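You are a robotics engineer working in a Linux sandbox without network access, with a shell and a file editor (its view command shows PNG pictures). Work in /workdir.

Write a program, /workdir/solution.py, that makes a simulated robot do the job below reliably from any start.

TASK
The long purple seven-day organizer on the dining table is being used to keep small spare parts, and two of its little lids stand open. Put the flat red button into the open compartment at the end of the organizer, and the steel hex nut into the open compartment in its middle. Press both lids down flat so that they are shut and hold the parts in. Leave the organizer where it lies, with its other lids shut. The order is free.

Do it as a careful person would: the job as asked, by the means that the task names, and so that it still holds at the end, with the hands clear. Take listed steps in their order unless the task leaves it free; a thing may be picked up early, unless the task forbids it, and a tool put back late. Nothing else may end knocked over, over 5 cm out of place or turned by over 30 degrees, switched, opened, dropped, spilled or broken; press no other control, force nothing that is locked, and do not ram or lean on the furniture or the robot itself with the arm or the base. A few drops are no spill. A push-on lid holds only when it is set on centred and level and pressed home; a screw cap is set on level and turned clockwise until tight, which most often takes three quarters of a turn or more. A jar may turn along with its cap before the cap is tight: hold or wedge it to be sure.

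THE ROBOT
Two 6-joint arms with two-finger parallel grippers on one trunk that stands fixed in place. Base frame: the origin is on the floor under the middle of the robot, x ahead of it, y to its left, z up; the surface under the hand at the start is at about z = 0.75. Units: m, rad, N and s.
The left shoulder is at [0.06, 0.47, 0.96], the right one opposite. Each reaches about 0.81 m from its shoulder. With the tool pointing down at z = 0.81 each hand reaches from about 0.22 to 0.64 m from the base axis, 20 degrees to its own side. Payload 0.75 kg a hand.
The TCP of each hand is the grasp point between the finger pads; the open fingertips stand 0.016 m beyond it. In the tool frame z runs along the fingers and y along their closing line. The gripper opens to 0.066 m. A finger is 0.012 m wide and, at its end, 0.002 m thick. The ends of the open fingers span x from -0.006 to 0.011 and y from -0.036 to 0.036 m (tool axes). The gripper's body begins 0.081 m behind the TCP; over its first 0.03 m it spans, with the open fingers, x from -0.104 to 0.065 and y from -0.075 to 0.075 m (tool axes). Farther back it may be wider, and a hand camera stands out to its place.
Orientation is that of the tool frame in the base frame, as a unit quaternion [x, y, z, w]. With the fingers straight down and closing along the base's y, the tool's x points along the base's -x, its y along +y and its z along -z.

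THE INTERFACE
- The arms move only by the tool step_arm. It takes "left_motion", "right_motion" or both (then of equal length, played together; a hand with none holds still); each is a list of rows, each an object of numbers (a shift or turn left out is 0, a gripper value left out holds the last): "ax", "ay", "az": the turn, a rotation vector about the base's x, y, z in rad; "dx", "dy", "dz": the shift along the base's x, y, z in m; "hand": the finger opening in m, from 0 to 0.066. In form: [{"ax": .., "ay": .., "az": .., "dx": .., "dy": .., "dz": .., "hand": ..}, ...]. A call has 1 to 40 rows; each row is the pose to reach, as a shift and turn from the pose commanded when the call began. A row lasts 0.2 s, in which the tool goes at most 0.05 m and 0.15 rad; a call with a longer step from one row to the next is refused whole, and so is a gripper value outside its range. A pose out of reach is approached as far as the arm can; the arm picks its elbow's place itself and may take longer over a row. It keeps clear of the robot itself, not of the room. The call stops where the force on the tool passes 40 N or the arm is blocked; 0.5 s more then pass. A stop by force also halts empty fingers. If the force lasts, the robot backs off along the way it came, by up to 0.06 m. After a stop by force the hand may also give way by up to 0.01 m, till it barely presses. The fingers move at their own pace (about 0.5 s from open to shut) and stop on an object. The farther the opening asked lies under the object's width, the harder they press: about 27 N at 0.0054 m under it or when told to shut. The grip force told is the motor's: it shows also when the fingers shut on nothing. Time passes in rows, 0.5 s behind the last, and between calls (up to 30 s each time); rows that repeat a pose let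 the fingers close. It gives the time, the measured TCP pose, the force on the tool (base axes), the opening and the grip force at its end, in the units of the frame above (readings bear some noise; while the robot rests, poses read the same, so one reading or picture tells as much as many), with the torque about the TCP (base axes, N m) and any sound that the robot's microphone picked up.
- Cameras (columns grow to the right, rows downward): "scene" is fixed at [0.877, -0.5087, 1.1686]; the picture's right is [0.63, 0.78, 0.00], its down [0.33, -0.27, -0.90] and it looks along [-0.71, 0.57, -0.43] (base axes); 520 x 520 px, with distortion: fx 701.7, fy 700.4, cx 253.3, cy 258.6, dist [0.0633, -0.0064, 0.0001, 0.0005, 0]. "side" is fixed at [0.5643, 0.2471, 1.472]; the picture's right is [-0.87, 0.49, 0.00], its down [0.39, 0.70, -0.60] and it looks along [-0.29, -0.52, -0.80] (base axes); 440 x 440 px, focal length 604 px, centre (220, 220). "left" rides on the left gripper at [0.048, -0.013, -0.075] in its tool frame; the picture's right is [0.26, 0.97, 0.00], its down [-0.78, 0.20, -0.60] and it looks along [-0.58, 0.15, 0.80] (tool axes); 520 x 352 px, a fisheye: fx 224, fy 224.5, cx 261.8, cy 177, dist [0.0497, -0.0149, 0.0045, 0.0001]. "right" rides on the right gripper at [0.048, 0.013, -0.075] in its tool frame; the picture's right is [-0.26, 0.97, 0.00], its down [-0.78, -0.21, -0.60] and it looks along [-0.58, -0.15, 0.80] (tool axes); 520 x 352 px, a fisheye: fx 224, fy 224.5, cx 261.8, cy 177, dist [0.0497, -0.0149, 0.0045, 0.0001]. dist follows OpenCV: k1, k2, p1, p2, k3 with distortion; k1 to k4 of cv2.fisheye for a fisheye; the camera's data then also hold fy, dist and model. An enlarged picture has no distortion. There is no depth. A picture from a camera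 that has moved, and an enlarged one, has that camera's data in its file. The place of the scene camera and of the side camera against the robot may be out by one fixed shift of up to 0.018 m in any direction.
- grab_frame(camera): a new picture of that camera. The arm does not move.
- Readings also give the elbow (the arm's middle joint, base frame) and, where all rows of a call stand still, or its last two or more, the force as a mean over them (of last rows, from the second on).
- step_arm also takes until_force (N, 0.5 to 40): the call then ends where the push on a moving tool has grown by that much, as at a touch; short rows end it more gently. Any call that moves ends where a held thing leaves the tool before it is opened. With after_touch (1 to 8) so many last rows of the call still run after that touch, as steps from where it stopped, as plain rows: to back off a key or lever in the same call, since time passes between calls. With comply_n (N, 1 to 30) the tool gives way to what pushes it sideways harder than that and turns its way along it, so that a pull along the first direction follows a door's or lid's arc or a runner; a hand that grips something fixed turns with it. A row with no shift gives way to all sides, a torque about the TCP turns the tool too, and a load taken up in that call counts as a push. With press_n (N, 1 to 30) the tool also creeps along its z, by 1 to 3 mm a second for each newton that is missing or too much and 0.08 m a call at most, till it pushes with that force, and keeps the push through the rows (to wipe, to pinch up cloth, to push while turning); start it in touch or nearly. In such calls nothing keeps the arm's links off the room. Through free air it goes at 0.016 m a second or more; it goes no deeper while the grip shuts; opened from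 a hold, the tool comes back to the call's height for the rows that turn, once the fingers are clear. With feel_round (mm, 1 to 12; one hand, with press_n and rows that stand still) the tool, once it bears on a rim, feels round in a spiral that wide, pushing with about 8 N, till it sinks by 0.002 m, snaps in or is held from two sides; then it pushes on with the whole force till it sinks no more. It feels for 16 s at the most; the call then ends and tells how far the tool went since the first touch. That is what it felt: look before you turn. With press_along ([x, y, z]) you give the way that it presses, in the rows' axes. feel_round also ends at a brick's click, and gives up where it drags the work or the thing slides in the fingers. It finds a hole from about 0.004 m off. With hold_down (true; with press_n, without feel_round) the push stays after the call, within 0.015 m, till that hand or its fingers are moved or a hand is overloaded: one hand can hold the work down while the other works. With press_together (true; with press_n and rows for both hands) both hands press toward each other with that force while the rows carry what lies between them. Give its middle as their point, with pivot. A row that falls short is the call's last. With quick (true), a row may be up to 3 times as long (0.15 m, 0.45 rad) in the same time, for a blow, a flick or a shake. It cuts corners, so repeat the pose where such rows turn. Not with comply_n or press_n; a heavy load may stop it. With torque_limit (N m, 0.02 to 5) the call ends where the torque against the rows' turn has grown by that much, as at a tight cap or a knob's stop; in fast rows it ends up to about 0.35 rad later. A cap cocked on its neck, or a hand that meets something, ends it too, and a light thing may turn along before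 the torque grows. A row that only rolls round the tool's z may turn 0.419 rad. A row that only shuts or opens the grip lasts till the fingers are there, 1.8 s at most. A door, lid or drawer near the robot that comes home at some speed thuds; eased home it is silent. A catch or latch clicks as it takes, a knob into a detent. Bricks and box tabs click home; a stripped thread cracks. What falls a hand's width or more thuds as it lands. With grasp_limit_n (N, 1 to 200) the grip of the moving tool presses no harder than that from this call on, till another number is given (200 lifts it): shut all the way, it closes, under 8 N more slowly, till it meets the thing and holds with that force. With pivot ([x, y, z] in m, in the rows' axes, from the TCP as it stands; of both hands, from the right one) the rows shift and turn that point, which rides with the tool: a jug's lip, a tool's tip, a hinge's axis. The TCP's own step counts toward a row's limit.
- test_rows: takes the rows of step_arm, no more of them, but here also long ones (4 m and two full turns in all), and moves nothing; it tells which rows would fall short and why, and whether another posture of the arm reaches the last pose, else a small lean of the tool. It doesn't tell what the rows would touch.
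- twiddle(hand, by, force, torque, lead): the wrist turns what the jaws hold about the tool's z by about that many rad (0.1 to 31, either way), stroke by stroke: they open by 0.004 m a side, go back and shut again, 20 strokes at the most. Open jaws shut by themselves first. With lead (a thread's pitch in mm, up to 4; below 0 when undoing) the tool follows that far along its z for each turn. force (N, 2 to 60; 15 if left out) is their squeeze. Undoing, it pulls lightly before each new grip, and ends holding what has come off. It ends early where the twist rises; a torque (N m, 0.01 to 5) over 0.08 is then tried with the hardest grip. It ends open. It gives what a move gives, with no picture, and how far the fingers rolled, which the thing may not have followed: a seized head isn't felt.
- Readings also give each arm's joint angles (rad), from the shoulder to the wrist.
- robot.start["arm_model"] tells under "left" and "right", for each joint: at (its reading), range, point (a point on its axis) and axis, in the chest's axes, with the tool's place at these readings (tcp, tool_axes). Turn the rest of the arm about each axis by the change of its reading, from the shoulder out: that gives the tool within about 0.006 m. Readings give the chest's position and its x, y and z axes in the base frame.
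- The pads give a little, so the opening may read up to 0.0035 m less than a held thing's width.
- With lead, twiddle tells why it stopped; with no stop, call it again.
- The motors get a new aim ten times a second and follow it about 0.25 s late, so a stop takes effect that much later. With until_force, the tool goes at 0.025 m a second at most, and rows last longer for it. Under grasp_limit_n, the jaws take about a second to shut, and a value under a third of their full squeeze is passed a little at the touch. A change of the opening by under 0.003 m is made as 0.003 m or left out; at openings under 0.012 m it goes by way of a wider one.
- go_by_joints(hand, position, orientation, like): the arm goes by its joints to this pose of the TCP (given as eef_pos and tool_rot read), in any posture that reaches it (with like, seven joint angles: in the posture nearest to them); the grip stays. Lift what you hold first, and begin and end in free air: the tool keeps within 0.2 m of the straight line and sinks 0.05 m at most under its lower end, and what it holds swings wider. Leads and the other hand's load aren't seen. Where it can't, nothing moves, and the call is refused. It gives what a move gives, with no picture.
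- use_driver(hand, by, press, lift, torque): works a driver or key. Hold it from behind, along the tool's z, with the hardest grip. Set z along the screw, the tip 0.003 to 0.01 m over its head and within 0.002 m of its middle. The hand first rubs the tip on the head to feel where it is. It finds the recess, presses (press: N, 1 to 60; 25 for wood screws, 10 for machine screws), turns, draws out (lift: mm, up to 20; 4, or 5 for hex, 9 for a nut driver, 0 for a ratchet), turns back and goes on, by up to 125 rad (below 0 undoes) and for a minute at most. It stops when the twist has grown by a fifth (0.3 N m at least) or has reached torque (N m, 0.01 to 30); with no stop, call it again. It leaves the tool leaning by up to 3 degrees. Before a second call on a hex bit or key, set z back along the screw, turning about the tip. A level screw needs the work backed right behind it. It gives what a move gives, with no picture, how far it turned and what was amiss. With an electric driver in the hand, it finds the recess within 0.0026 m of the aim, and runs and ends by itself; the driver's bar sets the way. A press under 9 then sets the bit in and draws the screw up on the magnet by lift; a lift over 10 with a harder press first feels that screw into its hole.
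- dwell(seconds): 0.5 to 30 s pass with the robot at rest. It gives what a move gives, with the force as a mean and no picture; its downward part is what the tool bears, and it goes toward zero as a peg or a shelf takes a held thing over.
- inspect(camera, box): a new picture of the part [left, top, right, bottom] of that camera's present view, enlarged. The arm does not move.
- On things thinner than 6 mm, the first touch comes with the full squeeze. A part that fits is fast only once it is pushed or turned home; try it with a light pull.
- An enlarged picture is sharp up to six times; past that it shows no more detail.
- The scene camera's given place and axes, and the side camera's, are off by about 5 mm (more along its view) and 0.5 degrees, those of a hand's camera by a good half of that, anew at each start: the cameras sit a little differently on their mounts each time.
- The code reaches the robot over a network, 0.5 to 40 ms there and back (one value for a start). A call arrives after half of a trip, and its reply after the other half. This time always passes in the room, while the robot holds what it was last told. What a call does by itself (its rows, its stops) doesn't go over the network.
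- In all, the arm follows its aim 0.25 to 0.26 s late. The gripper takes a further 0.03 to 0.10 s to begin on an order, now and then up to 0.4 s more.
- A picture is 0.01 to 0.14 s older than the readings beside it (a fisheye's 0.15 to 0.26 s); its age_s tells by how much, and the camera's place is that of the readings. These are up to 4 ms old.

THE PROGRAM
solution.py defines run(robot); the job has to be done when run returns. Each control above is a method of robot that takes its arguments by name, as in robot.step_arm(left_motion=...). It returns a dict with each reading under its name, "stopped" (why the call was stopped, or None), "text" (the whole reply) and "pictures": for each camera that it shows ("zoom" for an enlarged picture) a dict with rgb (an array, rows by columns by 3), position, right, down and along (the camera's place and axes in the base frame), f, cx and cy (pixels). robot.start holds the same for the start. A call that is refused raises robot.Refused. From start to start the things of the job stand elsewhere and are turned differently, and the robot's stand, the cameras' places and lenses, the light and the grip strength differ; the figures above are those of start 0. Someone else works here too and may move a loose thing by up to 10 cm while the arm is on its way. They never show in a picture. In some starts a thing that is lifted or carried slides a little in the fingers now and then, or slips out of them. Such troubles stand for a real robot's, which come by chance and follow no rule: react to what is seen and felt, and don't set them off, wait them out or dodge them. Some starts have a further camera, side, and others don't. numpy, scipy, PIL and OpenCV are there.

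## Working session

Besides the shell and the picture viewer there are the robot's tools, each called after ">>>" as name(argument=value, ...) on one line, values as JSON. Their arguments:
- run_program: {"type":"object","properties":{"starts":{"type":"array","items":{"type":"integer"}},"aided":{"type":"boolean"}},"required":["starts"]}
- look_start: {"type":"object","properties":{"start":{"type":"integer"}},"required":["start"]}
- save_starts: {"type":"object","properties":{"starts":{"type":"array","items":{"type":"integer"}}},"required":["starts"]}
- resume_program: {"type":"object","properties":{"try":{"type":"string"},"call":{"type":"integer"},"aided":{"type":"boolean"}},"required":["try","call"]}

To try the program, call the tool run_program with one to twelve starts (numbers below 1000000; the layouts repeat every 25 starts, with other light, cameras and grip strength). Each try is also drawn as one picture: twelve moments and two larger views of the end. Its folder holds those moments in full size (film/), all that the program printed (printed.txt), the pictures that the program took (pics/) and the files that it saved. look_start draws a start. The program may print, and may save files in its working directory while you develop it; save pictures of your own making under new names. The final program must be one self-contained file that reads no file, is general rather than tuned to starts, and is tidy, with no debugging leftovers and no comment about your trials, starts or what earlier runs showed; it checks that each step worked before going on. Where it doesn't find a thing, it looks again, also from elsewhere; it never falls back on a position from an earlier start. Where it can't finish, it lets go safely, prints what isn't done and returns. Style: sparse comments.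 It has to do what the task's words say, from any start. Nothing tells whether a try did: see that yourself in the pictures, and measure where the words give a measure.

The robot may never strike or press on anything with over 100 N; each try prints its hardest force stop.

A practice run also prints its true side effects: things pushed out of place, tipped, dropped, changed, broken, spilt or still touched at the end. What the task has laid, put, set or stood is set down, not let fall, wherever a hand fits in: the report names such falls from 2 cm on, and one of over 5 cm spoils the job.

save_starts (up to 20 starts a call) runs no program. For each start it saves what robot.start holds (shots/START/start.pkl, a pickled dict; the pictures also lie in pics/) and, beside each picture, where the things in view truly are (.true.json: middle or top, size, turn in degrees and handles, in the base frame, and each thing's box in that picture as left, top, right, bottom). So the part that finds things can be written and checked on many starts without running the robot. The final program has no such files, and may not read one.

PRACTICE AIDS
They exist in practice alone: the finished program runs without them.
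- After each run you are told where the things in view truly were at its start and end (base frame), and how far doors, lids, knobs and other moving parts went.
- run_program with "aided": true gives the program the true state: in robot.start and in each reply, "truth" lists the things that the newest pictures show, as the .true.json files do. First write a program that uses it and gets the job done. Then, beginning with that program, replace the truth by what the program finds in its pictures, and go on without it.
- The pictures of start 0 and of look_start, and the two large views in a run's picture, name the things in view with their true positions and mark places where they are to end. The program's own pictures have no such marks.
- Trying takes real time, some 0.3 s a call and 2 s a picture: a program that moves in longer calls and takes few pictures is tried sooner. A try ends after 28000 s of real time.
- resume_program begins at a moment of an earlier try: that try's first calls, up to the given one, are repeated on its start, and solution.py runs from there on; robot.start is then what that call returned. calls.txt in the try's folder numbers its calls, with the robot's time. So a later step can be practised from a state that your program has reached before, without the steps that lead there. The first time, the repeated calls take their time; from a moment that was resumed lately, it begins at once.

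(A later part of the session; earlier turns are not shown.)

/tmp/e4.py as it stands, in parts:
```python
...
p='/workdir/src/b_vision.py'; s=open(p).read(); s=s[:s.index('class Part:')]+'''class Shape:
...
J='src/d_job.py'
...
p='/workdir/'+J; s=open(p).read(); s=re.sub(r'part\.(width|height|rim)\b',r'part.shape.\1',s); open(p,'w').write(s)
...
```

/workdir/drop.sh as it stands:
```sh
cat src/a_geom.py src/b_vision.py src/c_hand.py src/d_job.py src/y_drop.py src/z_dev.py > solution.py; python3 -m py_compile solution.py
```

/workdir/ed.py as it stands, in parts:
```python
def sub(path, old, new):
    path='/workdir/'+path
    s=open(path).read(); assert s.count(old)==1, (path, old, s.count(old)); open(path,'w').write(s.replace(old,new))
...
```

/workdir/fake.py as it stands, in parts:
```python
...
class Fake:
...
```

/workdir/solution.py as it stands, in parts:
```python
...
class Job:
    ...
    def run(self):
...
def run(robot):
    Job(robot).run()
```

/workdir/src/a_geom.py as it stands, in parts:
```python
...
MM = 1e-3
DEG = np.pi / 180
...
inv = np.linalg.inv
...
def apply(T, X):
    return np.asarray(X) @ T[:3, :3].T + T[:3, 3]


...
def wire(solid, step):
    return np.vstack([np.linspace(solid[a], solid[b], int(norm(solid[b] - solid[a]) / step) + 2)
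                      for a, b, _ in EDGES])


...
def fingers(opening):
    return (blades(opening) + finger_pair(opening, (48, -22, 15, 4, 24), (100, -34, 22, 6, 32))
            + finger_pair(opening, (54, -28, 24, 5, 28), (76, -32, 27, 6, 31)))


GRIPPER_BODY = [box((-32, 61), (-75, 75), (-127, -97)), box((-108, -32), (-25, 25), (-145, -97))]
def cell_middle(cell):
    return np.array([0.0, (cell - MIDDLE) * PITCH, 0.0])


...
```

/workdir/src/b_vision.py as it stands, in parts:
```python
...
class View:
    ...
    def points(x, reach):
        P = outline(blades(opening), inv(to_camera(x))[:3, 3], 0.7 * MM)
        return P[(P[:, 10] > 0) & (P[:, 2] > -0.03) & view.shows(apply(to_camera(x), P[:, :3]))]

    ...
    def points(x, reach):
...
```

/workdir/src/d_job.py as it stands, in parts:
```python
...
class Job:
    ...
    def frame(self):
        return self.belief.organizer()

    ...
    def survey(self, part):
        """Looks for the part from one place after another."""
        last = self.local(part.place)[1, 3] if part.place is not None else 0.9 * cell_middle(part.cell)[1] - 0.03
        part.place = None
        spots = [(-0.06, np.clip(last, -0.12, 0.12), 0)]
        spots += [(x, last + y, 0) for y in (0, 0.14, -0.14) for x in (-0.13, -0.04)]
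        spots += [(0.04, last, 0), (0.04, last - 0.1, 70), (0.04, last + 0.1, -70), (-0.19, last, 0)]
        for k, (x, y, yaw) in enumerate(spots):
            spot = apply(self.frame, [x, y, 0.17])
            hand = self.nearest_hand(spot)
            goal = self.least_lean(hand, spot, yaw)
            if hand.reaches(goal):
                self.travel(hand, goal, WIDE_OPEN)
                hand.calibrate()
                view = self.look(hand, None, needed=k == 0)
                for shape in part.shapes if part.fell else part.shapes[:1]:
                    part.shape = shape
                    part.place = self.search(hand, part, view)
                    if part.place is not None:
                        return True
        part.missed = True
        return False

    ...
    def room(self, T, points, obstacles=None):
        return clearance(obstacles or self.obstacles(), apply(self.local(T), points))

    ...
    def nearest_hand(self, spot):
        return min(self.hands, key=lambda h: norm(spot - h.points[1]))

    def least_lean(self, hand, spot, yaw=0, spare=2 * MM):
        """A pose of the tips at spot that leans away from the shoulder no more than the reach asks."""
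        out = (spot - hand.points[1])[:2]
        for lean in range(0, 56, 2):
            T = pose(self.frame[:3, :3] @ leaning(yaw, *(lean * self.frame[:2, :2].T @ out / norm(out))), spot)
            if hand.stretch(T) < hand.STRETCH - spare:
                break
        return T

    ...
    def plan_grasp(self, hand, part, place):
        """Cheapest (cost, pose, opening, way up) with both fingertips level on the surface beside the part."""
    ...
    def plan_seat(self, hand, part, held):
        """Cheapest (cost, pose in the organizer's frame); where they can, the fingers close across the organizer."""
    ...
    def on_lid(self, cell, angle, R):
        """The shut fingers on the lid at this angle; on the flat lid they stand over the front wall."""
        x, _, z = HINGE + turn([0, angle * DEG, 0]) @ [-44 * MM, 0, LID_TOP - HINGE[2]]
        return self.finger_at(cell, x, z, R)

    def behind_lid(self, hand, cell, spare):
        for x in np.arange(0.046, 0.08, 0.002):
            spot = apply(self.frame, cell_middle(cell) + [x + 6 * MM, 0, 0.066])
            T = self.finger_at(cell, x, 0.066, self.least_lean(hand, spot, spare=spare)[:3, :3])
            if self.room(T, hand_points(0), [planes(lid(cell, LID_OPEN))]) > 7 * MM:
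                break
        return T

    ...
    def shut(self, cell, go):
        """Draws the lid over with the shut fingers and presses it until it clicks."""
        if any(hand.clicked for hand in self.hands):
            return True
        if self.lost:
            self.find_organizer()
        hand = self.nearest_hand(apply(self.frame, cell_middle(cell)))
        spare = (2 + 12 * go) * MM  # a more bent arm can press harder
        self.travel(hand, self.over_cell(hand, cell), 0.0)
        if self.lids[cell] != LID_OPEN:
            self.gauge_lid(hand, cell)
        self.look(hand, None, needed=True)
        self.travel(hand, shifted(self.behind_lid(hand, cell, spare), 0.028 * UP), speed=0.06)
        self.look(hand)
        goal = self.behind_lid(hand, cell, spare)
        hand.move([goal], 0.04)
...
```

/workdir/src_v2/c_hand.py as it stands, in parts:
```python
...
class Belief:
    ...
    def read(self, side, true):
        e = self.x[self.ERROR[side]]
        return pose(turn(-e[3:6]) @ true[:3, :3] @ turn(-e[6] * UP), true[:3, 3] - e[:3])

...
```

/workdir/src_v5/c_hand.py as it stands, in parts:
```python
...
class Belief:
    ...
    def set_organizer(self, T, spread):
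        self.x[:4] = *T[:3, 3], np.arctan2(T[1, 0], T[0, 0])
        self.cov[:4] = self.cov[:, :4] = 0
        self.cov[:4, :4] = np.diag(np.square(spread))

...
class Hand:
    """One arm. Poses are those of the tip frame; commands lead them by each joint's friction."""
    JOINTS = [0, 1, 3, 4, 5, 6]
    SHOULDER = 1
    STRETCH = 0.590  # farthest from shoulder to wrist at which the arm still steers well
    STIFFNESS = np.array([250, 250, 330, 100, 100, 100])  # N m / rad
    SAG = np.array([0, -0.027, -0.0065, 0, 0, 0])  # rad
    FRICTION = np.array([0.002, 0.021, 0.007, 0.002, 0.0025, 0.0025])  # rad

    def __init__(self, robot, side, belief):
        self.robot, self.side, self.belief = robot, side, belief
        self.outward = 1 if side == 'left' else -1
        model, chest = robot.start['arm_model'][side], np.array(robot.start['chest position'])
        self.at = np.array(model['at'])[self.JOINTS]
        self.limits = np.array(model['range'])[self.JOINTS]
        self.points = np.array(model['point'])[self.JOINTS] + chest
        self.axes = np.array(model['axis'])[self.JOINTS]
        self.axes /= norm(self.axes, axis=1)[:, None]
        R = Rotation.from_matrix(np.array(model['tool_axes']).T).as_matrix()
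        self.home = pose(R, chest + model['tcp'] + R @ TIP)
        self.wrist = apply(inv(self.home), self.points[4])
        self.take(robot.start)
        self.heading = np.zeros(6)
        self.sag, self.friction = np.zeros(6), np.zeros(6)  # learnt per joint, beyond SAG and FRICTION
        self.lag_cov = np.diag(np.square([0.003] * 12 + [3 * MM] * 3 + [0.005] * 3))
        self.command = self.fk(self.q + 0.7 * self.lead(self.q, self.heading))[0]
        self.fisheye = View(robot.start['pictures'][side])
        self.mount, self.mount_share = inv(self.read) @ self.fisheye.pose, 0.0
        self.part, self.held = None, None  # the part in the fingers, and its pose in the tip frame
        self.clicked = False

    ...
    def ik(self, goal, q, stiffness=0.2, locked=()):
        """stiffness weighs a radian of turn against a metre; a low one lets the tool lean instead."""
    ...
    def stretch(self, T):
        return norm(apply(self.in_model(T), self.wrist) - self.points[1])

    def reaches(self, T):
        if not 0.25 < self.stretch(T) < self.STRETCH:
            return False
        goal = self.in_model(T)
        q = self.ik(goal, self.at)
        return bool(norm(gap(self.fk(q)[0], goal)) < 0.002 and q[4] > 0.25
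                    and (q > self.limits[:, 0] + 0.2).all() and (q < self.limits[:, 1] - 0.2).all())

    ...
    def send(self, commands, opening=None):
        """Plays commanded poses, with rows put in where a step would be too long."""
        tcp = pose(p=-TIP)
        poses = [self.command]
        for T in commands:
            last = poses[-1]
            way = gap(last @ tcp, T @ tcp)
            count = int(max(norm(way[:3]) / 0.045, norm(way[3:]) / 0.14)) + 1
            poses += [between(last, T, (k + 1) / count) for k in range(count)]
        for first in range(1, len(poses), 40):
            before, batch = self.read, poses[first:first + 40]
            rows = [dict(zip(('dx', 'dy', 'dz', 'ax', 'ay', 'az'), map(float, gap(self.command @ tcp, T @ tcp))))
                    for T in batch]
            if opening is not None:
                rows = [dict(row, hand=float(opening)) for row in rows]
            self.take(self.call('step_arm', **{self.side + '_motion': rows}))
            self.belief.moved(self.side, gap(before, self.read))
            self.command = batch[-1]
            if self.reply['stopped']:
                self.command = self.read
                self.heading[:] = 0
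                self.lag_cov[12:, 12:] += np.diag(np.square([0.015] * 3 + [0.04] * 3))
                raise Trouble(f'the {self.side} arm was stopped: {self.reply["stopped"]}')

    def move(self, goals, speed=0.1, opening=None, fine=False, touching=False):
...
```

```bash
cd /workdir; cat > /tmp/feas2.py <<'E'
import sys; sys.path.insert(0,'/workdir')
from fake import *
np.set_printoptions(precision=3,suppress=True)
for n in (0,6,7,15):
    F=Fake(n); J=Job(F); J.belief.set_organizer(F.O,[1e-3]*4); J.lids=list(F.lids); J.button.cell,J.nut.cell=6,3
    if n==0: print(J.hands[0].limits.T)
    for S_ in (0.590,0.584,0.578,0.572,0.566,0.555):
        Hand.STRETCH=S_; row=[]
        for part,k in((J.button,'button'),(J.nut,'nut')):
            for h in J.hands:
                g=J.plan_grasp(h,part,F.P[k]); p=g and J.plan_seat(h,part,inv(g[1])@F.P[k])
                row.append(f'{k[0]}{h.side[0]} '+(f'{g[0]:.0f}@{h.stretch(g[1]):.3f} ' if g else '- ')+(f'{p[0]:.1f}@{h.stretch(J.frame@p[1]):.3f}' if p else '-'))
        print(n,S_,' | '.join(row),flush=True)
E
python3 /tmp/feas2.py
```

```text
[[-3.054 -1.815  0.035 -3.054 -1.833 -3.054]
 [ 3.054  1.222  3.107  3.054  2.199  3.054]]
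0 0.59 bl 8@0.564 97.6@0.558 | br 0@0.562 31.0@0.571 | nl - - | nr 2@0.384 16.7@0.541
0 0.584 bl 8@0.564 97.6@0.558 | br 0@0.562 31.0@0.571 | nl - - | nr 2@0.384 16.7@0.541
0 0.578 bl 8@0.564 97.6@0.558 | br 0@0.562 31.0@0.571 | nl - - | nr 2@0.384 16.7@0.541
0 0.572 bl 8@0.564 97.6@0.558 | br 0@0.562 31.0@0.571 | nl - - | nr 2@0.384 16.7@0.541
0 0.566 bl 12@0.550 66.3@0.558 | br 0@0.562 34.1@0.561 | nl - - | nr 2@0.384 16.7@0.541
0 0.555 bl 12@0.550 97.9@0.552 | br 4@0.547 35.4@0.552 | nl - - | nr 2@0.384 16.7@0.541
6 0.59 bl 0@0.544 34.1@0.569 | br 16@0.562 48.6@0.564 | nl - - | nr 2@0.435 22.4@0.563
6 0.584 bl 0@0.544 34.1@0.569 | br 16@0.562 48.6@0.564 | nl - - | nr 2@0.435 22.4@0.563
6 0.578 bl 0@0.544 34.1@0.569 | br 16@0.562 48.6@0.564 | nl - - | nr 2@0.435 22.4@0.563
6 0.572 bl 0@0.544 34.1@0.569 | br 16@0.562 48.6@0.564 | nl - - | nr 2@0.435 22.4@0.563
6 0.566 bl 0@0.544 37.1@0.559 | br 16@0.562 48.6@0.564 | nl - - | nr 2@0.435 22.4@0.563
6 0.555 bl 0@0.544 39.3@0.550 | br 20@0.548 63.6@0.548 | nl - - | nr 2@0.435 25.5@0.554
7 0.59 bl 4@0.559 24.1@0.564 | br - - | nl - - | nr 2@0.530 -
7 0.584 bl 4@0.559 24.1@0.564 | br - - | nl - - | nr 2@0.530 -
7 0.578 bl 4@0.559 24.1@0.564 | br - - | nl - - | nr 2@0.530 -
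7 0.572 bl 4@0.559 24.1@0.564 | br - - | nl - - | nr 2@0.530 -
7 0.566 bl 4@0.559 24.1@0.564 | br - - | nl - - | nr 2@0.530 -
7 0.555 bl 8@0.544 28.4@0.548 | br - - | nl - - | nr 2@0.530 -
15 0.59 bl 0@0.564 31.0@0.570 | br 20@0.566 63.5@0.557 | nl - - | nr 4@0.479 22.4@0.571
15 0.584 bl 0@0.564 31.0@0.570 | br 20@0.566 63.5@0.557 | nl - - | nr 4@0.479 22.4@0.571
15 0.578 bl 0@0.564 31.0@0.570 | br 20@0.566 63.5@0.557 | nl - - | nr 4@0.479 22.4@0.571
15 0.572 bl 0@0.564 31.0@0.570 | br 20@0.566 63.5@0.557 | nl - - | nr 4@0.479 22.4@0.571
15 0.566 bl 4@0.563 34.1@0.561 | br 24@0.553 62.8@0.557 | nl - - | nr 4@0.479 25.5@0.562
15 0.555 bl 4@0.550 35.7@0.551 | br 24@0.553 65.9@0.547 | nl - - | nr 4@0.479 28.7@0.553
```

```bash
cd /workdir; cp -r src src_v2; python3 - <<'E'
from ed import sub
import re
sub('src/c_hand.py',"    STRETCH = 0.590  # farthest from shoulder to wrist at which the arm still steers well\n",
    "    REACH = 0.577  # from shoulder to wrist; in a straighter arm the joints' friction reads as a large force\n")
sub('src/c_hand.py',"self.stretch(T) < self.STRETCH","self.stretch(T) < self.reach")
sub('src/c_hand.py',"        self.wrist = apply(inv(self.home), self.points[4])\n",
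    "        self.wrist, self.reach = apply(inv(self.home), self.points[4]), self.REACH\n")
sub('src/c_hand.py',"                self.heading[:] = 0\n",
    "                self.heading[:] = 0\n                if 'force' in str(self.reply['stopped']):\n                    self.reach = max(self.reach - 10 * MM, self.REACH - 20 * MM)\n")
s=open('src/d_job.py').read().replace('hand.STRETCH','hand.reach'); open('src/d_job.py','w').write(s)
sub('src/d_job.py',"spare = (2 + 12 * go) * MM","spare = (2 + 8 * go) * MM")
E
diff -r src_v2 src; python3 final.py; cat > /tmp/lean.py <<'E'
import sys; sys.path.insert(0,'/workdir')
from fake import *
for n in range(25):
    F=Fake(n); J=Job(F); J.belief.set_organizer(F.O,[1e-3]*4); J.lids=list(F.lids); out=[]
    for r in (0.590,0.577,0.557,0.533):
        row=[]
        for cell in (6,3):
            h=J.nearest_hand(apply(J.frame,cell_middle(cell))); h.reach=r
            T=J.behind_lid(h,cell,2*MM); L=J.on_lid(cell,0,T[:3,:3]); q=h.ik(L,h.at); qb=h.ik(T,h.at)
            J.lids[cell]=0; room=J.room(L,np.vstack([wire(s,.006) for s in fingers(0)[2:]+GRIPPER_BODY])); J.lids[cell]=110
            row.append(f'{np.arccos(-T[2,2].clip(-1,1))/DEG:2.0f}d e{qb[2]:.2f} s{max(q[1],qb[1]):.2f} r{room/MM:.0f}')
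        out.append(', '.join(row))
    print(n,' | '.join(out))
E
python3 /tmp/lean.py
```

```text
diff -r src_v2/a_geom.py src/a_geom.py
5a6
> import copy
14a16
> CLOCK = np.arange(12) * 30 * DEG
diff -r src_v2/b_vision.py src/b_vision.py
145c145
< def fit_organizer(view, frame, mount, lids, spread, reaches=(28, 18, 10, 6, 4, 3)):
---
> def fit_organizer(view, frame, mount, lids, spread, reaches=(18, 12, 8, 6, 4, 3)):
200,201c200,205
< class Part:
<     """A flat part. Its frame stands under its middle; rings are the outlines of its top."""
---
> class Shape:
>     """One way for a part to lie. The frame stands under its middle, with x across a pair of flats."""
>     width = height = 0.0
>     least = 0.0  # fingers that shut farther than this do not hold it
>     period = 0  # degrees from one flat to the next; 0 where there are none
>     colour, faintest = staticmethod(tint), 0.04
203,205c207,208
<     def __init__(self, name, width, height, hole=None):
<         self.name, self.width, self.height, self.hole = name, width, height, hole
<         self.place, self.cell = None, None
---
>     def prism(self, angles, radius):
>         return np.array([[radius * np.cos(a), radius * np.sin(a), z] for z in (0, self.height) for a in angles])
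208,210c211
<         a = np.arange(6) * 60 * DEG + 30 * DEG if self.hole else np.arange(16) * np.pi / 8
<         radius = self.width / 2 / (np.cos(30 * DEG) if self.hole else 1)
<         return np.vstack([np.c_[radius * np.cos(a), radius * np.sin(a), 0 * a + z] for z in (0, self.height)])
---
>         return self.prism(np.arange(16) * np.pi / 8, self.width / 2)
212,217c213,214
<     def edges(self, eye):
<         if not self.hole:
<             a = np.arange(64) * np.pi / 32
<             out = np.c_[np.cos(a), np.sin(a), 0 * a]
<             z = np.where(out @ eye > self.width / 2, 0.7 * MM, self.height - 0.7 * MM)
<             return np.c_[out * (self.width / 2 - 0.1 * MM) + z[:, None] * UP, np.cross(UP, out), out]
---
>     def polygon(self, corners, width, side, count):
>         """Points on a regular polygon on the top: place, direction, outward side."""
219,223c216,219
<         for width, side, count in ((self.width, 1, 8), (self.hole, -1, 4)):
<             for a in np.arange(6) * 60 * DEG:
<                 out, along = np.array([np.cos(a), np.sin(a), 0]), np.array([-np.sin(a), np.cos(a), 0])
<                 rows += [np.r_[(out + t * along) * width / 2 + self.height * UP, along, side * out]
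<                          for t in np.linspace(-0.45, 0.45, count)]
---
>         for a in np.arange(corners) * 2 * np.pi / corners:
>             out, along = np.array([np.cos(a), np.sin(a), 0]), np.array([-np.sin(a), np.cos(a), 0])
>             rows += [np.r_[(out + t * along) * width / 2 + self.height * UP, along, side * out]
>                      for t in np.linspace(-0.78, 0.78, count) * np.tan(np.pi / corners)]
225a222,227
>     @staticmethod
>     def standing_out(face, around):
>         """High where the face's samples agree with each other and differ from those around."""
>         top = np.mean(face, 0)
>         return np.sort(norm(top - around, axis=-1), 0)[1:7].mean(0) - 1.5 * norm(face - top, axis=-1).mean(0)
> 
230,231c232
<         image = cv2.GaussianBlur(tint(rgb) if self.hole else red(rgb)[..., None], (0, 0), 0.5 * MM / step)
<         image = image.reshape(*seen.shape, -1)
---
>         image = cv2.GaussianBlur(self.colour(rgb), (0, 0), 0.5 * MM / step)
233,234c234,235
<         def at(radius, a, source=image):
<             return np.roll(source, (-round(radius * np.cos(a) / step), -round(radius * np.sin(a) / step)), (0, 1))
---
>         def at(radius, a):
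>             return np.roll(image, (-round(radius * np.cos(a) / step), -round(radius * np.sin(a) / step)), (0, 1))
236,249d236
<         yaws = np.arange(0, 60, 15) * DEG if self.hole else [0.0]
<         scores = []
<         for yaw in yaws:
<             if self.hole:
<                 sides = yaw + np.arange(6) * 60 * DEG
<                 face = np.array([at((self.width + self.hole) / 4, a) for a in yaw + np.arange(12) * 30 * DEG])
<                 top = face.mean(0)
<                 contrast = [norm(top - at(r, a), axis=-1) for a in sides
<                             for r in (self.width / 2 + 1.7 * MM, self.hole / 2 - 1.7 * MM)]
<                 scores.append(np.sort(contrast, 0)[1:7].mean(0) - 1.5 * norm(face - top, axis=-1).mean(0))
<             else:
<                 sides = np.arange(12) * 30 * DEG
<                 contrast = [at(self.width / 2 - 2.5 * MM, a) - at(self.width / 2 + 3 * MM, a) for a in sides]
<                 scores.append(2 * np.sort(contrast, 0)[1:7].mean(0)[..., 0])
253c240
<         best, found = np.where(usable, np.max(scores, 0), 0), []
---
>         best, found = np.where(usable, self.score(at), 0), []
261,263c248,253
<     def fit(self, view, place, spread, cover=()):
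<         """Corrects the part's pose by its edges; cover are solids that may hide some of them."""
<         colour = tint(view.rgb) if self.hole else red(view.rgb)
---
>     def refine(self, view, P, uv, n, offset, found, reach, size):
>         return offset
> 
>     def fit(self, view, place, shift, tilt, cover):
>         """Corrects the pose by the edges; shift and tilt are its doubt, cover are solids that may hide edges."""
>         colour = self.colour(view.rgb)
275,285c265,266
<             offset, found = find_edges(colour, uv, n, reach, 0.04 if self.hole else 0.015)
<             inner = found & ((P[:, :3] * P[:, 6:9]).sum(1) < 0)
<             if inner.sum() > 8 and (found & ~inner).sum() > 8:
<                 # a bright top spreads over both of its edges alike
<                 spill = np.average([np.median(offset[inner]), np.median(offset[found & ~inner])],
<                                    weights=[self.width, self.hole])
<                 offset = offset - np.clip(spill, -0.5 * size, 0.9 * size)
<             elif reach <= 3 and not self.hole:
<                 extra, sharp = find_edges(view.rgb, uv + offset[:, None] * n, n, 1, 6)
<                 offset = offset + np.where(sharp, extra, 0)
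<             return offset, found
---
>             offset, found = find_edges(colour, uv, n, reach, self.faintest)
>             return self.refine(view, P, uv, n, offset, found, reach, size), found
286a268
>         spread = [shift] * 3 + [tilt] * 2 + [0.15 if self.period else 1e-4]
291a274,345
> 
> class Button(Shape):
>     width, height, least = 21.2 * MM, 4 * MM, 15 * MM
>     colour, faintest = staticmethod(red), 0.015
> 
>     def edges(self, eye):
>         a = np.arange(64) * np.pi / 32
>         out = np.c_[np.cos(a), np.sin(a), 0 * a]
>         z = np.where(out @ eye > self.width / 2, 0.7 * MM, self.height - 0.7 * MM)
>         return np.c_[out * (self.width / 2 - 0.1 * MM) + z[:, None] * UP, np.cross(UP, out), out]
> 
>     def score(self, at):
>         contrast = [at(self.width / 2 - 2.5 * MM, a) - at(self.width / 2 + 3 * MM, a) for a in CLOCK]
>         return 2 * np.sort(contrast, 0)[1:7].mean(0)
> 
>     def refine(self, view, P, uv, n, offset, found, reach, size):
>         if reach > 3:
>             return offset
>         extra, sharp = find_edges(view.rgb, uv + offset[:, None] * n, n, 1, 6)
>         return offset + np.where(sharp, extra, 0)
> 
> 
> class LyingNut(Shape):
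>     width, height, least, period = 19 * MM, 10 * MM, 13 * MM, 60
>     hole = 10 * MM
> 
>     def rim(self):
>         return self.prism(CLOCK[1::2], self.width / 2 / np.cos(30 * DEG))
> 
>     def edges(self, eye):
>         return np.vstack([self.polygon(6, self.width, 1, 8), self.polygon(6, self.hole, -1, 4)])
> 
>     def score(self, at):
>         beside = (self.width / 2 + 1.7 * MM, self.hole / 2 - 1.7 * MM)
>         return np.max([self.standing_out([at((self.width + self.hole) / 4, a) for a in yaw + CLOCK],
>                                          [at(r, a) for a in yaw + CLOCK[::2] for r in beside])
>                        for yaw in np.arange(0, 60, 15) * DEG], 0)
> 
>     def refine(self, view, P, uv, n, offset, found, reach, size):
>         """A bright top spreads over both of its edges alike."""
>         inner = found & ((P[:, :3] * P[:, 6:9]).sum(1) < 0)
>         if min(inner.sum(), (found & ~inner).sum()) <= 8:
>             return offset
>         spill = np.average([np.median(offset[inner]), np.median(offset[found & ~inner])],
>                            weights=[self.width, self.hole])
>         return offset - np.clip(spill, -0.5 * size, 0.9 * size)
> 
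> 
> class StandingNut(Shape):
>     """Known by the nearly square flat on top; its other sides only mirror what is around."""
>     width, height, least, period = 22 * MM, 19 * MM, 5 * MM, 180
> 
>     def edges(self, eye):
>         P = self.polygon(4, 10.3 * MM, 1, 12)
>         P[:, 1] *= 1.1
>         return P
> 
>     def score(self, at):
>         return self.standing_out([at(r, a) for r in (1 * MM, 3.3 * MM) for a in CLOCK[::2]],
>                                  [at(9 * MM, a) for a in CLOCK])
> 
> 
> class Part:
>     def __init__(self, name, *shapes):
>         self.name, self.shapes, self.shape = name, shapes, shapes[0]
>         self.place, self.cell = None, None
>         self.fell = False  # only a part that has fallen is looked for in its other shapes
>         self.missed = False  # once a whole search has missed it, a weaker match will do
> 
>     @property
>     def lies_flat(self):
>         return self.shape is self.shapes[0]
diff -r src_v2/c_hand.py src/c_hand.py
5,6c5,6
<     """Kalman filter over the organizer's place (x, y, z, yaw) and each hand's reading error."""
<     ERROR = {'left': slice(4, 11), 'right': slice(11, 18)}  # shift, turn, roll about the fingers
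---
>     """Kalman filter over the organizer's place (x, y, z, yaw) and each arm's reading errors."""
>     ERRORS = {'left': slice(4, 16), 'right': slice(16, 28)}  # six joint offsets, then a shift and a turn
9,10c9,11
<         self.x = np.zeros(18)
<         self.cov = np.diag(np.square([1, 1, 1, 1] + 2 * ([6 * MM] * 3 + [2 * DEG] * 3 + [4 * DEG])))
---
>         errors = np.r_[np.array([0.5, 0.35, 0.3, 3, 2, 3.5]) * DEG, [2 * MM] * 3, [0.3 * DEG] * 3]
>         self.x = np.zeros(28)
>         self.cov = np.diag(np.square(np.r_[np.ones(4), errors, errors]))
24,31d24
<     def true(self, side, read, x=None):
<         e = (self.x if x is None else x)[self.ERROR[side]]
<         return pose(turn(e[3:6]) @ read[:3, :3] @ turn(e[6] * UP), read[:3, 3] + e[:3])
< 
<     def read(self, side, true):
<         e = self.x[self.ERROR[side]]
<         return pose(turn(-e[3:6]) @ true[:3, :3] @ turn(-e[6] * UP), true[:3, 3] - e[:3])
< 
34,35c27,34
<         grow = [0.3 * MM + 0.015 * shift + 1.5 * MM * angle] * 3 + [(0.2 + 3 * shift + 0.5 * angle) * DEG] * 3 + [0]
<         self.cov[self.ERROR[side], self.ERROR[side]] += np.diag(np.square(grow))
---
>         drift, tilt = (0.3 + 8 * shift + 0.8 * angle) * MM, (0.2 + 1.5 * shift + 0.25 * angle) * DEG
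>         grow = np.repeat([0, 0, drift, tilt], 3)
>         self.cov[self.ERRORS[side], self.ERRORS[side]] += np.diag(np.square(grow))
> 
>     def observe(self, hand, seen, cov):
>         """seen is the hand's tip frame as measured in the organizer's frame."""
>         def residual(x):
>             return untwist(inv(seen) @ inv(self.organizer(x)) @ hand.tip_with(x[self.ERRORS[hand.side]]))
37,39c36
<     def observe(self, side, read, seen, cov):
<         """seen is the tip frame as measured in the organizer's frame."""
<         miss, J = slopes(lambda x: untwist(inv(seen) @ inv(self.organizer(x)) @ self.true(side, read, x)), self.x)
---
>         miss, J = slopes(residual, self.x)
41a39
>             note('outlier', miss / MM)
43,46c41,47
<             self.moved(side, np.r_[0.1, np.zeros(5)])
<         gain = self.cov @ J.T @ inv(J @ self.cov @ J.T + noise)
<         self.x = self.x - gain @ miss
<         self.cov = self.cov - gain @ J @ self.cov
---
>             self.moved(hand.side, np.r_[0.2, np.zeros(5)])
>         x = self.x
>         for _ in range(3):
>             miss, J = slopes(residual, x)
>             gain = self.cov @ J.T @ inv(J @ self.cov @ J.T + noise)
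>             x = self.x - gain @ (miss + J @ (self.x - x))
>         self.x, self.cov = x, self.cov - gain @ J @ self.cov
53c54
<     STRETCH = 0.590  # farthest from shoulder to wrist at which the arm still steers well
---
>     REACH = 0.577  # from shoulder to wrist; in a straighter arm the joints' friction reads as a large force
54a56,57
>     SAG = np.array([0, -0.027, -0.0065, 0, 0, 0])  # rad
>     FRICTION = np.array([0.002, 0.021, 0.007, 0.002, 0.0025, 0.0025])  # rad
67c70
<         self.wrist = apply(inv(self.home), self.points[4])
---
>         self.wrist, self.reach = apply(inv(self.home), self.points[4]), self.REACH
69d71
<         self.command = self.read
71,72c73,75
<         self.lag = np.zeros((6, 2))  # per joint: learnt steady lag and learnt extra friction
<         self.lag_cov = np.array([np.diag([0.01 ** 2, s ** 2]) for s in (0.002, 0.003, 0.003, 0.002, 0.002, 0.002)])
---
>         self.sag, self.friction = np.zeros(6), np.zeros(6)  # learnt per joint, beyond SAG and FRICTION
>         self.lag_cov = np.diag(np.square([0.003] * 12 + [3 * MM] * 3 + [0.005] * 3))
>         self.command = self.fk(self.q + 0.7 * self.lead(self.q, self.heading))[0]
111a115,118
>     def errors(self):
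>         return self.belief.x[Belief.ERRORS[self.side]]
> 
>     @property
113c120,128
<         return self.belief.true(self.side, self.read)
---
>         return self.tip_with(self.errors)
> 
>     def tip_with(self, errors):
>         T = self.fk(self.q + errors[:6])[0]
>         return pose(turn(errors[9:]) @ T[:3, :3], T[:3, 3] + errors[6:9])
> 
>     def in_model(self, T):
>         """The pose that the true joint angles must give for the tips to be at T."""
>         return pose(turn(-self.errors[9:]) @ T[:3, :3], T[:3, 3] - self.errors[6:9])
116c131
<         return norm(apply(self.belief.read(self.side, T), self.wrist) - self.points[1])
---
>         return norm(apply(self.in_model(T), self.wrist) - self.points[1])
119c134
<         if not 0.25 < self.stretch(T) < self.STRETCH:
---
>         if not 0.25 < self.stretch(T) < self.reach:
121c136
<         goal = self.belief.read(self.side, T)
---
>         goal = self.in_model(T)
127,130c142,145
<         """How far a joint's command must lead it; the shoulder's friction grows with its load."""
<         load = 0.05 * (norm((apply(self.fk(q)[0], self.wrist) - self.points[1])[:2]) - 0.12)
<         friction = np.array([0.003, load, 0.006, 0.002, 0.003, 0.003]) + self.lag[:, 1]
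<         return self.lag[:, 0] - [0, load, 0, 0, 0, 0] + heading * friction.clip(0)
---
>         """How far a joint's command must lead it; the shoulder's share grows with its load."""
>         load = np.ones(6)
>         load[self.SHOULDER] = norm((apply(self.fk(q)[0], self.wrist) - self.points[1])[:2]) / 0.55
>         return load * self.SAG + self.sag + heading * (load * self.FRICTION + self.friction).clip(0)
< truncated lines 308-607 >
...        points = hand_points(part.width + 3 * MM, part, hand.held)
---
>             points = hand_points(part.shape.width + 3 * MM, part, hand.held)
389c429
<         hand.grip(part.width + 3 * MM)
---
>         hand.grip(part.shape.width + 3 * MM)
394c434
<         return self.least_lean(hand, apply(self.frame, cell_middle(cell) + [0.005, 0, 0.1]))[0]
---
>         return self.least_lean(hand, apply(self.frame, cell_middle(cell) + [0.005, 0, 0.1]))
402c442
<             if place is not None and self.cell_under(place) == part.cell:
---
>             if place is not None and self.is_home(part, place):
406,408c446,458
<     def set_down(self, hand, place):
<         """Sets the held part level on the table."""
<         part, goal = hand.part, place @ inv(hand.held)
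---
>     def is_filled(self, cell):
>         """Whether a thing of another colour lies in the compartment, however it has come to rest."""
>         hand = self.nearest_hand(apply(self.frame, cell_middle(cell)))
>         self.travel(hand, self.over_cell(hand, cell), WIDE_OPEN)
>         self.look(hand, needed=True)
>         mouth = self.frame @ pose(p=cell_middle(cell) + 23 * MM * UP)
>         rgb, seen, X = hand.close_up(mouth[:3, 3]).plan(mouth[:3, 3], 0.025, MM)
>         within = (np.abs(apply(inv(mouth), X)[..., :2]) < [18 * MM, 14 * MM]).all(-1)
>         return (seen & within & (purple(rgb) < 0.02) & (rgb.max(-1) > 80)).sum() > 25
> 
>     def set_down(self, hand, goal):
>         """Sets the held part on the table, the tips at goal."""
>         part = hand.part
413,414c463,464
<         hand.grip(part.width + 12 * MM)
<         hand.part, part.place = None, place
---
>         hand.grip(part.shape.width + 12 * MM)
>         hand.part, part.place = None, hand.tip @ hand.held
420c470
<         points, obstacles = hand_points(hand.part.width + 12 * MM), self.obstacles()
---
>         points, obstacles = hand_points(hand.part.shape.width + 12 * MM), self.obstacles()
437,439c487,494
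<             if hand.reaches(shifted(goal, 0.03 * UP)) and (not taker or self.plan_both(taker, hand.part, place) < np.inf):
<                 return self.set_down(hand, place)
<         raise Trouble(f'there is no place to set the {hand.part.name} down')
---
>             if hand.reaches(shifted(goal, 0.03 * UP)) \
>                     and (taker is None or self.plan_both(taker, hand.part, place) < np.inf):
>                 return self.set_down(hand, goal)
>         if taker:
>             raise Trouble(f'there is no place to hand the {hand.part.name} over')
>         goal = self.in_lane(hand.tip)
>         lowest = apply(goal, hand_points(hand.opening, hand.part, hand.held))[:, 2].min()
>         self.set_down(hand, shifted(goal, (self.frame[2, 3] - lowest) * UP))
444,446c499,502
<             hand.send([hand.command])
<             if hand.part and hand.opening < hand.part.width - 6 * MM:
<                 hand.part.place, hand.part = hand.tip @ hand.held, None
---
>             hand.grip(None)
>             if hand.part and hand.opening < hand.part.shape.least:
>                 hand.part.place, hand.part.fell = hand.tip @ hand.held, True
>                 hand.part = None
451,454c507,508
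<             elif self.local(hand.tip)[2, 3] < 0.09:
<                 hand.rise(0.1 - self.local(hand.tip)[2, 3])
<         if self.lost:
<             self.find_organizer()
---
>             elif hand.tip[2, 3] < TABLE_Z + 0.09:
>                 hand.rise(TABLE_Z + 0.1 - hand.tip[2, 3])
457a512,513
>         if self.lost:
>             self.find_organizer()
458a515,516
>             if part.fell and self.is_filled(part.cell):
>                 return True
460c518
<         if self.cell_under(part.place) == part.cell:
---
>         if self.is_home(part, part.place):
472c530,535
<         return self.is_inside(hand, part) or not self.survey(part)
---
>         if self.is_inside(hand, part):
>             return True
>         if self.survey(part):
>             return False
>         print(f'The {part.name} was let go inside its compartment; it is not seen there, nor anywhere else.')
>         return True
476c539
<     def finger_at(self, hand, cell, x, z, R=None):
---
>     def finger_at(self, cell, x, z, R):
478,480d540
<         corner = apply(self.frame, cell_middle(cell) + [x, 0, z])
<         if R is None:
<             R = self.least_lean(hand, corner + 6 * MM * self.frame[:3, 0])[0][:3, :3]
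482c542,543
<         return pose(R, corner - P[np.argmin(P @ (UP + 0.15 * self.frame[:3, 0]))])
---
>         corner = P[np.argmin(P @ (UP + 0.15 * self.frame[:3, 0]))]
>         return pose(R, apply(self.frame, cell_middle(cell) + [x, 0, z]) - corner)
484,487c545,556
<     def on_arc(self, hand, cell, angle, R=None):
<         a, radius = angle * DEG, 44 * MM
<         x, _, z = HINGE + [-radius * np.cos(a) + 2.3 * MM * np.sin(a), 0, radius * np.sin(a) + 2.3 * MM * np.cos(a)]
<         return self.finger_at(hand, cell, x, z, R)
---
>     def on_lid(self, cell, angle, R):
>         """The shut fingers on the lid at this angle; on the flat lid they stand over the front wall."""
>         x, _, z = HINGE + turn([0, angle * DEG, 0]) @ [-44 * MM, 0, LID_TOP - HINGE[2]]
>         return self.finger_at(cell, x, z, R)
> 
>     def behind_lid(self, hand, cell, spare):
>         for x in np.arange(0.046, 0.08, 0.002):
>             spot = apply(self.frame, cell_middle(cell) + [x + 6 * MM, 0, 0.066])
>             T = self.finger_at(cell, x, 0.066, self.least_lean(hand, spot, spare=spare)[:3, :3])
>             if self.room(T, hand_points(0), [planes(lid(cell, LID_OPEN))]) > 7 * MM:
>                 break
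>         return T
489,501c558,564
<     def shut(self, cell):
<         """Draws the lid over with the shut fingers and presses it until it clicks."""
<         hand = min(self.hands, key=lambda h: norm(apply(self.frame, cell_middle(cell)) - h.points[1]))
<         self.lids[cell] = LID_OPEN
<         hand.clicked = False
<         points = hand_points(0)
< 
<         def behind():
<             for x in np.arange(0.046, 0.08, 0.002):
<                 T = self.finger_at(hand, cell, x, 0.066)
<                 if self.room(T, points, [planes(lid(cell, LID_OPEN))]) > 7 * MM:
<                     break
<             return T
---
>     def gauge_lid(self, hand, cell):
>         """Finds how far open a failed go has left the lid."""
>         view = hand.picture(self.WIDE)
> 
>         def share(angle):
>             self.lids[cell] = angle
>             return fit_organizer(view, self.local(hand.tip), hand.mount, self.lids, self.SPREAD)[2]
502a566,575
>         self.lids[cell] = max((5, 25, 45, 65, 85, LID_OPEN), key=share)
> 
>     def shut(self, cell, go):
>         """Draws the lid over with the shut fingers and presses it until it clicks."""
>         if any(hand.clicked for hand in self.hands):
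>             return True
>         if self.lost:
>             self.find_organizer()
>         hand = self.nearest_hand(apply(self.frame, cell_middle(cell)))
>         spare = (2 + 8 * go) * MM  # a more bent arm can press harder
503a577,578
>         if self.lids[cell] != LID_OPEN:
>             self.gauge_lid(hand, cell)
505c580
<         self.travel(hand, shifted(behind(), 0.028 * UP), speed=0.06)
---
>         self.travel(hand, shifted(self.behind_lid(hand, cell, spare), 0.028 * UP), speed=0.06)
507c582,583
<         hand.move([behind()], 0.04)
---
>         goal = self.behind_lid(hand, cell, spare)
>         hand.move([goal], 0.04)
509,511c585,586
<         note('lid', hand.side, behind()[:3, 2] / DEG)
<         hand.move([self.finger_at(hand, cell, self.local(hand.tip)[0, 3] - 0.036, 0.073)]
<                   + [self.on_arc(hand, cell, a) for a in (70, 60, 50, 40, 30, 20)], 0.04, touching=True)
---
>         R = goal[:3, :3]
>         note('lid', hand.side, R[:, 2] / DEG)
512a588,589
>         hand.move([self.finger_at(cell, self.local(hand.tip)[0, 3] - 0.036, 0.073, R)]
>                   + [self.on_lid(cell, angle, R) for angle in range(70, 10, -10)], 0.04, touching=True)
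514c591
<         goal = self.on_arc(hand, cell, 8)
---
>         goal = self.on_lid(cell, 8, R)
519c596
<         goal = self.on_arc(hand, cell, 0, hand.tip[:3, :3])
---
>         goal = self.on_lid(cell, 0, hand.tip[:3, :3])
524c601
<         for force in range(4, 44, 4):
---
>         for force in range(4, 60, 4):
535,536c612,614
<     def attempt(self, step, argument, tries):
<         for _ in range(tries):
---
>     def attempt(self, step, tries):
>         """Repeats a step until it reports success; after a trouble the hands are freed first."""
>         for go in range(tries):
538c616,619
<                 if step(argument):
---
>                 if self.troubled:
>                     self.recover()
>                     self.troubled = False
>                 if step(go):
540,542c621,623
<             except Trouble as trouble:
<                 print('Trying again:', trouble)
<                 self.recover()
---
>             except (Trouble, self.robot.Refused, ValueError) as trouble:
>                 print('A step failed:', trouble)
>                 self.troubled = True
545,552c626
<     def run(self):
<         self.find_organizer()
<         self.nut.cell, self.button.cell = MIDDLE, 6 if self.lids[6] else 0
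<         for part in (self.button, self.nut):
<             if not self.attempt(self.stow, part, 8):
<                 print(f'Not done: the {part.name} is not in its compartment.')
<             elif not self.attempt(self.shut, part.cell, 3):
<                 print(f'Not done: the lid over the {part.name} has not clicked shut.')
---
>     def withdraw(self):
554a629,645
>         return True
> 
>     def run(self):
>         if self.attempt(lambda _: self.find_organizer(), 2):
>             self.nut.cell, self.button.cell = MIDDLE, 6 if self.lids[6] else 0
>             for part in (self.button, self.nut):
>                 if not self.attempt(lambda _: self.stow(part), 10):
>                     print(f'Not done: the {part.name} is not in its compartment, and the lid is left open.')
>                     continue
>                 for hand in self.hands:
>                     hand.clicked = False
>                 if not self.attempt(lambda go: self.shut(part.cell, go), 4):
>                     print(f'Not done: the lid over the {part.name} has not clicked shut.')
>         else:
>             print('Not done: the organizer was not found, and nothing was put in.')
>         if not self.attempt(lambda _: self.withdraw(), 4):
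>             print('Not done: the hands are not clear.')
Only in src_v2: src
Only in src: y_drop.py
0 26d e0.75 s1.01 r34,  8d e0.76 s0.98 r42 | 30d e0.87 s0.96 r31, 12d e0.90 s0.91 r43 | 36d e1.04 s0.89 r26, 18d e1.08 s0.82 r40 | 44d e1.21 s0.84 r20, 24d e1.22 s0.76 r36
1 20d e0.77 s0.99 r38,  0d e0.76 s0.97 r34 | 22d e0.85 s0.95 r36,  4d e0.89 s0.90 r38 | 30d e1.07 s0.85 r31,  8d e1.03 s0.84 r42 | 38d e1.24 s0.80 r24, 16d e1.22 s0.74 r41
2 20d e0.69 s1.02 r38,  0d e0.70 s1.00 r34 | 24d e0.85 s0.96 r35,  4d e0.84 s0.93 r38 | 30d e1.03 s0.88 r31, 10d e1.03 s0.83 r43 | 40d e1.25 s0.81 r23, 18d e1.24 s0.74 r39
3  6d e0.77 s0.97 r39,  0d e1.13 s0.78 r34 |  8d e0.85 s0.93 r41,  0d e1.13 s0.78 r34 | 14d e1.04 s0.83 r42,  0d e1.13 s0.78 r34 | 22d e1.23 s0.75 r37,  4d e1.22 s0.73 r38
4 20d e0.76 s0.99 r38,  2d e0.70 s1.00 r36 | 24d e0.89 s0.93 r35,  6d e0.85 s0.92 r40 | 30d e1.05 s0.87 r31, 12d e1.04 s0.83 r43 | 38d e1.22 s0.81 r25, 20d e1.25 s0.74 r39
5 22d e0.71 s1.02 r36,  4d e0.71 s1.00 r38 | 26d e0.86 s0.95 r33,  8d e0.88 s0.91 r41 | 34d e1.06 s0.87 r27, 14d e1.06 s0.82 r42 | 40d e1.20 s0.83 r23, 20d e1.21 s0.75 r38
6 28d e0.73 s1.02 r32, 20d e0.70 s1.02 r38 | 32d e0.87 s0.97 r29, 24d e0.85 s0.95 r35 | 38d e1.03 s0.90 r25, 32d e1.07 s0.86 r30 | 48d e1.21 s0.86 r19, 40d e1.24 s0.81 r23
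7 20d e0.73 s1.01 r39, 40d e0.75 s1.05 r23 | 24d e0.87 s0.94 r36, 44d e0.87 s1.01 r20 | 30d e1.03 s0.88 r32, 52d e1.04 s0.97 r16 | 40d e1.22 s0.82 r25, 54d e1.08 s0.96 r17
8 20d e0.69 s1.02 r38,  6d e0.74 s0.98 r39 | 24d e0.85 s0.95 r35, 10d e0.88 s0.91 r42 | 30d e1.03 s0.88 r31, 16d e1.07 s0.82 r40 | 38d e1.20 s0.82 r24, 22d e1.22 s0.76 r37
9 32d e0.73 s1.04 r29, 12d e0.72 s1.00 r43 | 36d e0.86 s0.98 r25, 16d e0.87 s0.93 r41 | 44d e1.07 s0.91 r19, 22d e1.05 s0.84 r37 | 54d e1.23 s0.88 r15, 30d e1.23 s0.77 r32
10 32d e0.75 s1.03 r29, 18d e0.74 s1.00 r39 | 36d e0.88 s0.98 r26, 22d e0.88 s0.93 r37 | 42d e1.03 s0.92 r23, 28d e1.06 s0.86 r33 | 54d e1.24 s0.88 r21, 36d e1.22 s0.80 r26
11 28d e0.69 s1.04 r32, 16d e0.75 s0.99 r41 | 32d e0.84 s0.98 r29, 18d e0.84 s0.95 r39 | 40d e1.06 s0.90 r23, 24d e1.03 s0.86 r35 | 50d e1.23 s0.86 r20, 32d e1.21 s0.79 r30
12 18d e0.73 s1.00 r39,  0d e0.80 s0.95 r34 | 22d e0.89 s0.93 r36,  2d e0.87 s0.91 r36 | 28d e1.05 s0.86 r32,  8d e1.06 s0.82 r42 | 36d e1.23 s0.80 r25, 14d e1.21 s0.75 r42
13 24d e0.68 s1.04 r35, 12d e0.74 s0.99 r43 | 30d e0.90 s0.94 r31, 16d e0.89 s0.92 r41 | 36d e1.05 s0.89 r26, 22d e1.07 s0.84 r37 | 44d e1.22 s0.84 r22, 28d e1.21 s0.78 r33
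14 20d e0.74 s1.00 r39, 40d e0.77 s1.05 r23 | 24d e0.88 s0.94 r36, 44d e0.88 s1.01 r20 | 30d e1.04 s0.87 r32, 52d e1.05 s0.96 r17 | 40d e1.23 s0.81 r25, 54d e1.09 s0.95 r17
15 26d e0.76 s1.01 r34, 22d e0.68 s1.03 r37 | 30d e0.87 s0.96 r31, 26d e0.85 s0.96 r34 | 36d e1.04 s0.89 r26, 34d e1.06 s0.88 r28 | 44d e1.21 s0.84 r22, 42d e1.23 s0.82 r22
16 20d e0.68 s1.03 r38,  2d e0.77 s0.97 r36 | 24d e0.84 s0.96 r35,  4d e0.84 s0.93 r38 | 30d e1.02 s0.88 r31, 10d e1.03 s0.84 r43 | 40d e1.24 s0.81 r23, 18d e1.24 s0.74 r39
17 30d e0.72 s1.04 r31, 12d e0.76 s0.98 r43 | 34d e0.84 s0.99 r27, 14d e0.85 s0.94 r42 | 42d e1.06 s0.91 r21, 20d e1.03 s0.85 r38 | 52d e1.23 s0.87 r16, 28d e1.22 s0.77 r33
18 10d e0.69 s1.01 r42,  0d e1.01 s0.84 r34 | 14d e0.87 s0.92 r42,  0d e1.01 s0.84 r34 | 20d e1.05 s0.84 r38,  2d e1.06 s0.82 r36 | 26d e1.20 s0.78 r34,  8d e1.21 s0.74 r42
19 24d e0.74 s1.01 r35,  6d e0.72 s0.99 r40 | 28d e0.88 s0.95 r32, 10d e0.87 s0.92 r44 | 34d e1.03 s0.89 r28, 16d e1.06 s0.83 r41 | 42d e1.21 s0.83 r22, 22d e1.21 s0.76 r37
20 28d e0.71 s1.03 r32, 14d e0.69 s1.01 r42 | 32d e0.85 s0.97 r29, 18d e0.85 s0.94 r39 | 40d e1.07 s0.89 r23, 24d e1.03 s0.86 r35 | 50d e1.24 s0.86 r20, 32d e1.22 s0.79 r30
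21 28d e0.74 s1.02 r32, 20d e0.69 s1.02 r38 | 32d e0.87 s0.96 r29, 24d e0.85 s0.96 r35 | 38d e1.04 s0.90 r25, 32d e1.07 s0.86 r30 | 48d e1.22 s0.86 r19, 40d e1.23 s0.81 r23
22 24d e0.75 s1.01 r35,  4d e0.75 s0.97 r38 | 28d e0.88 s0.95 r32,  6d e0.84 s0.93 r39 | 34d e1.04 s0.89 r27, 12d e1.03 s0.84 r43 | 42d e1.23 s0.82 r21, 20d e1.24 s0.74 r38
23 28d e0.75 s1.01 r32, 22d e0.75 s1.00 r37 | 32d e0.89 s0.96 r29, 26d e0.90 s0.93 r34 | 38d e1.05 s0.90 r25, 32d e1.06 s0.87 r30 | 48d e1.23 s0.85 r19, 40d e1.22 s0.82 r23
24 30d e0.70 s1.04 r31, 12d e0.75 s0.98 r43 | 36d e0.89 s0.97 r25, 16d e0.89 s0.91 r41 | 42d e1.04 s0.92 r21, 20d e1.03 s0.85 r38 | 52d e1.22 s0.88 r16, 28d e1.22 s0.77 r33
```

```bash
cd /workdir; diff final_v2.py solution.py; awk 'length>120' solution.py; cat > /tmp/short.py <<'E'
import sys; sys.path.insert(0,'/workdir')
from fake import *
n,r=int(sys.argv[1]),float(sys.argv[2]); Hand.REACH=r; F=Fake(n); S.run(F)
print(n,r,'END',{k:np.round(apply(inv(F.O),p[:3,3])/MM) for k,p in F.P.items()},F.lids[3::3],F.latched,F.n,F.log)
E
export OMP_NUM_THREADS=1 OPENBLAS_NUM_THREADS=1; cd /workdir; (for a in "7 0.577" "7 0.557" "23 0.557"; do timeout 180 python3 /tmp/short.py $a; done > /tmp/s1.txt 2>&1 & for a in "14 0.577" "14 0.557" "9 0.557"; do timeout 180 python3 /tmp/short.py $a; done > /tmp/s2.txt 2>&1; wait); cat /tmp/s1.txt /tmp/s2.txt
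```

```text
554c554
<     STRETCH = 0.590  # farthest from shoulder to wrist at which the arm still steers well
---
>     REACH = 0.577  # from shoulder to wrist; in a straighter arm the joints' friction reads as a large force
570c570
<         self.wrist = apply(inv(self.home), self.points[4])
---
>         self.wrist, self.reach = apply(inv(self.home), self.points[4]), self.REACH
634c634
<         if not 0.25 < self.stretch(T) < self.STRETCH:
---
>         if not 0.25 < self.stretch(T) < self.reach:
685a686,687
>                 if 'force' in str(self.reply['stopped']):
>                     self.reach = max(self.reach - 10 * MM, self.REACH - 20 * MM)
1010c1012
<             if hand.stretch(T) < hand.STRETCH - spare:
---
>             if hand.stretch(T) < hand.reach - spare:
1029c1031
<             if twisted < 130 and max(hand.stretch(shifted(T, z * UP)) for z in (0, 0.05)) < hand.STRETCH:
---
>             if twisted < 130 and max(hand.stretch(shifted(T, z * UP)) for z in (0, 0.05)) < hand.reach:
1118c1120
<             if hand.stretch(self.frame @ pose(R, cell_middle(part.cell) + 0.02 * UP)) < hand.STRETCH:
---
>             if hand.stretch(self.frame @ pose(R, cell_middle(part.cell) + 0.02 * UP)) < hand.reach:
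1329c1331
<         spare = (2 + 12 * go) * MM  # a more bent arm can press harder
---
>         spare = (2 + 8 * go) * MM  # a more bent arm can press harder
7 0.577 END {'nut': array([ 6., -3.,  2.]), 'button': array([  1., 108.,   2.])} [0, 0] {3, 6} 78 ['button falls 10 to [  1.22651348 107.62779299]', 'nut falls 0 to [-140.96760045  -81.99403147]', 'nut falls 13 to [ 6.04629431 -2.77455395]']
7 0.557 END {'nut': array([ 8., -2.,  2.]), 'button': array([  3., 107.,   2.])} [0, 0] {3, 6} 77 ['button falls 11 to [  2.83834142 107.41279827]', 'nut falls 0 to [-141.21192071 -121.65238796]', 'nut falls 14 to [ 7.55073786 -2.04053902]']
23 0.557 END {'nut': array([3., 1., 2.]), 'button': array([  4., 106.,   2.])} [0, 0] {3, 6} 54 ['button falls 15 to [  4.06161617 105.78148424]', 'nut falls 10 to [3.09642547 1.43031037]']
14 0.577 END {'nut': array([ 6., -3.,  2.]), 'button': array([  1., 108.,   2.])} [0, 0] {3, 6} 76 ['button falls 11 to [  1.21386866 107.51546252]', 'nut falls -0 to [-141.56001593  -81.70793553]', 'nut falls 13 to [ 6.06999518 -2.63412788]']
14 0.557 END {'nut': array([ 6., -3.,  2.]), 'button': array([  3., 107.,   2.])} [0, 0] {3, 6} 77 ['button falls 11 to [  2.72124424 107.10876255]', 'nut falls 0 to [-141.62386641 -121.60136108]', 'nut falls 13 to [ 6.41844693 -3.4850038 ]']
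9 0.557 END {'nut': array([1., 0., 2.]), 'button': array([  4., 111.,   2.])} [0, 0] {3, 6} 52 ['button falls 16 to [  3.90976316 111.15994364]', 'nut falls 8 to [1.4535954  0.40959773]']
```

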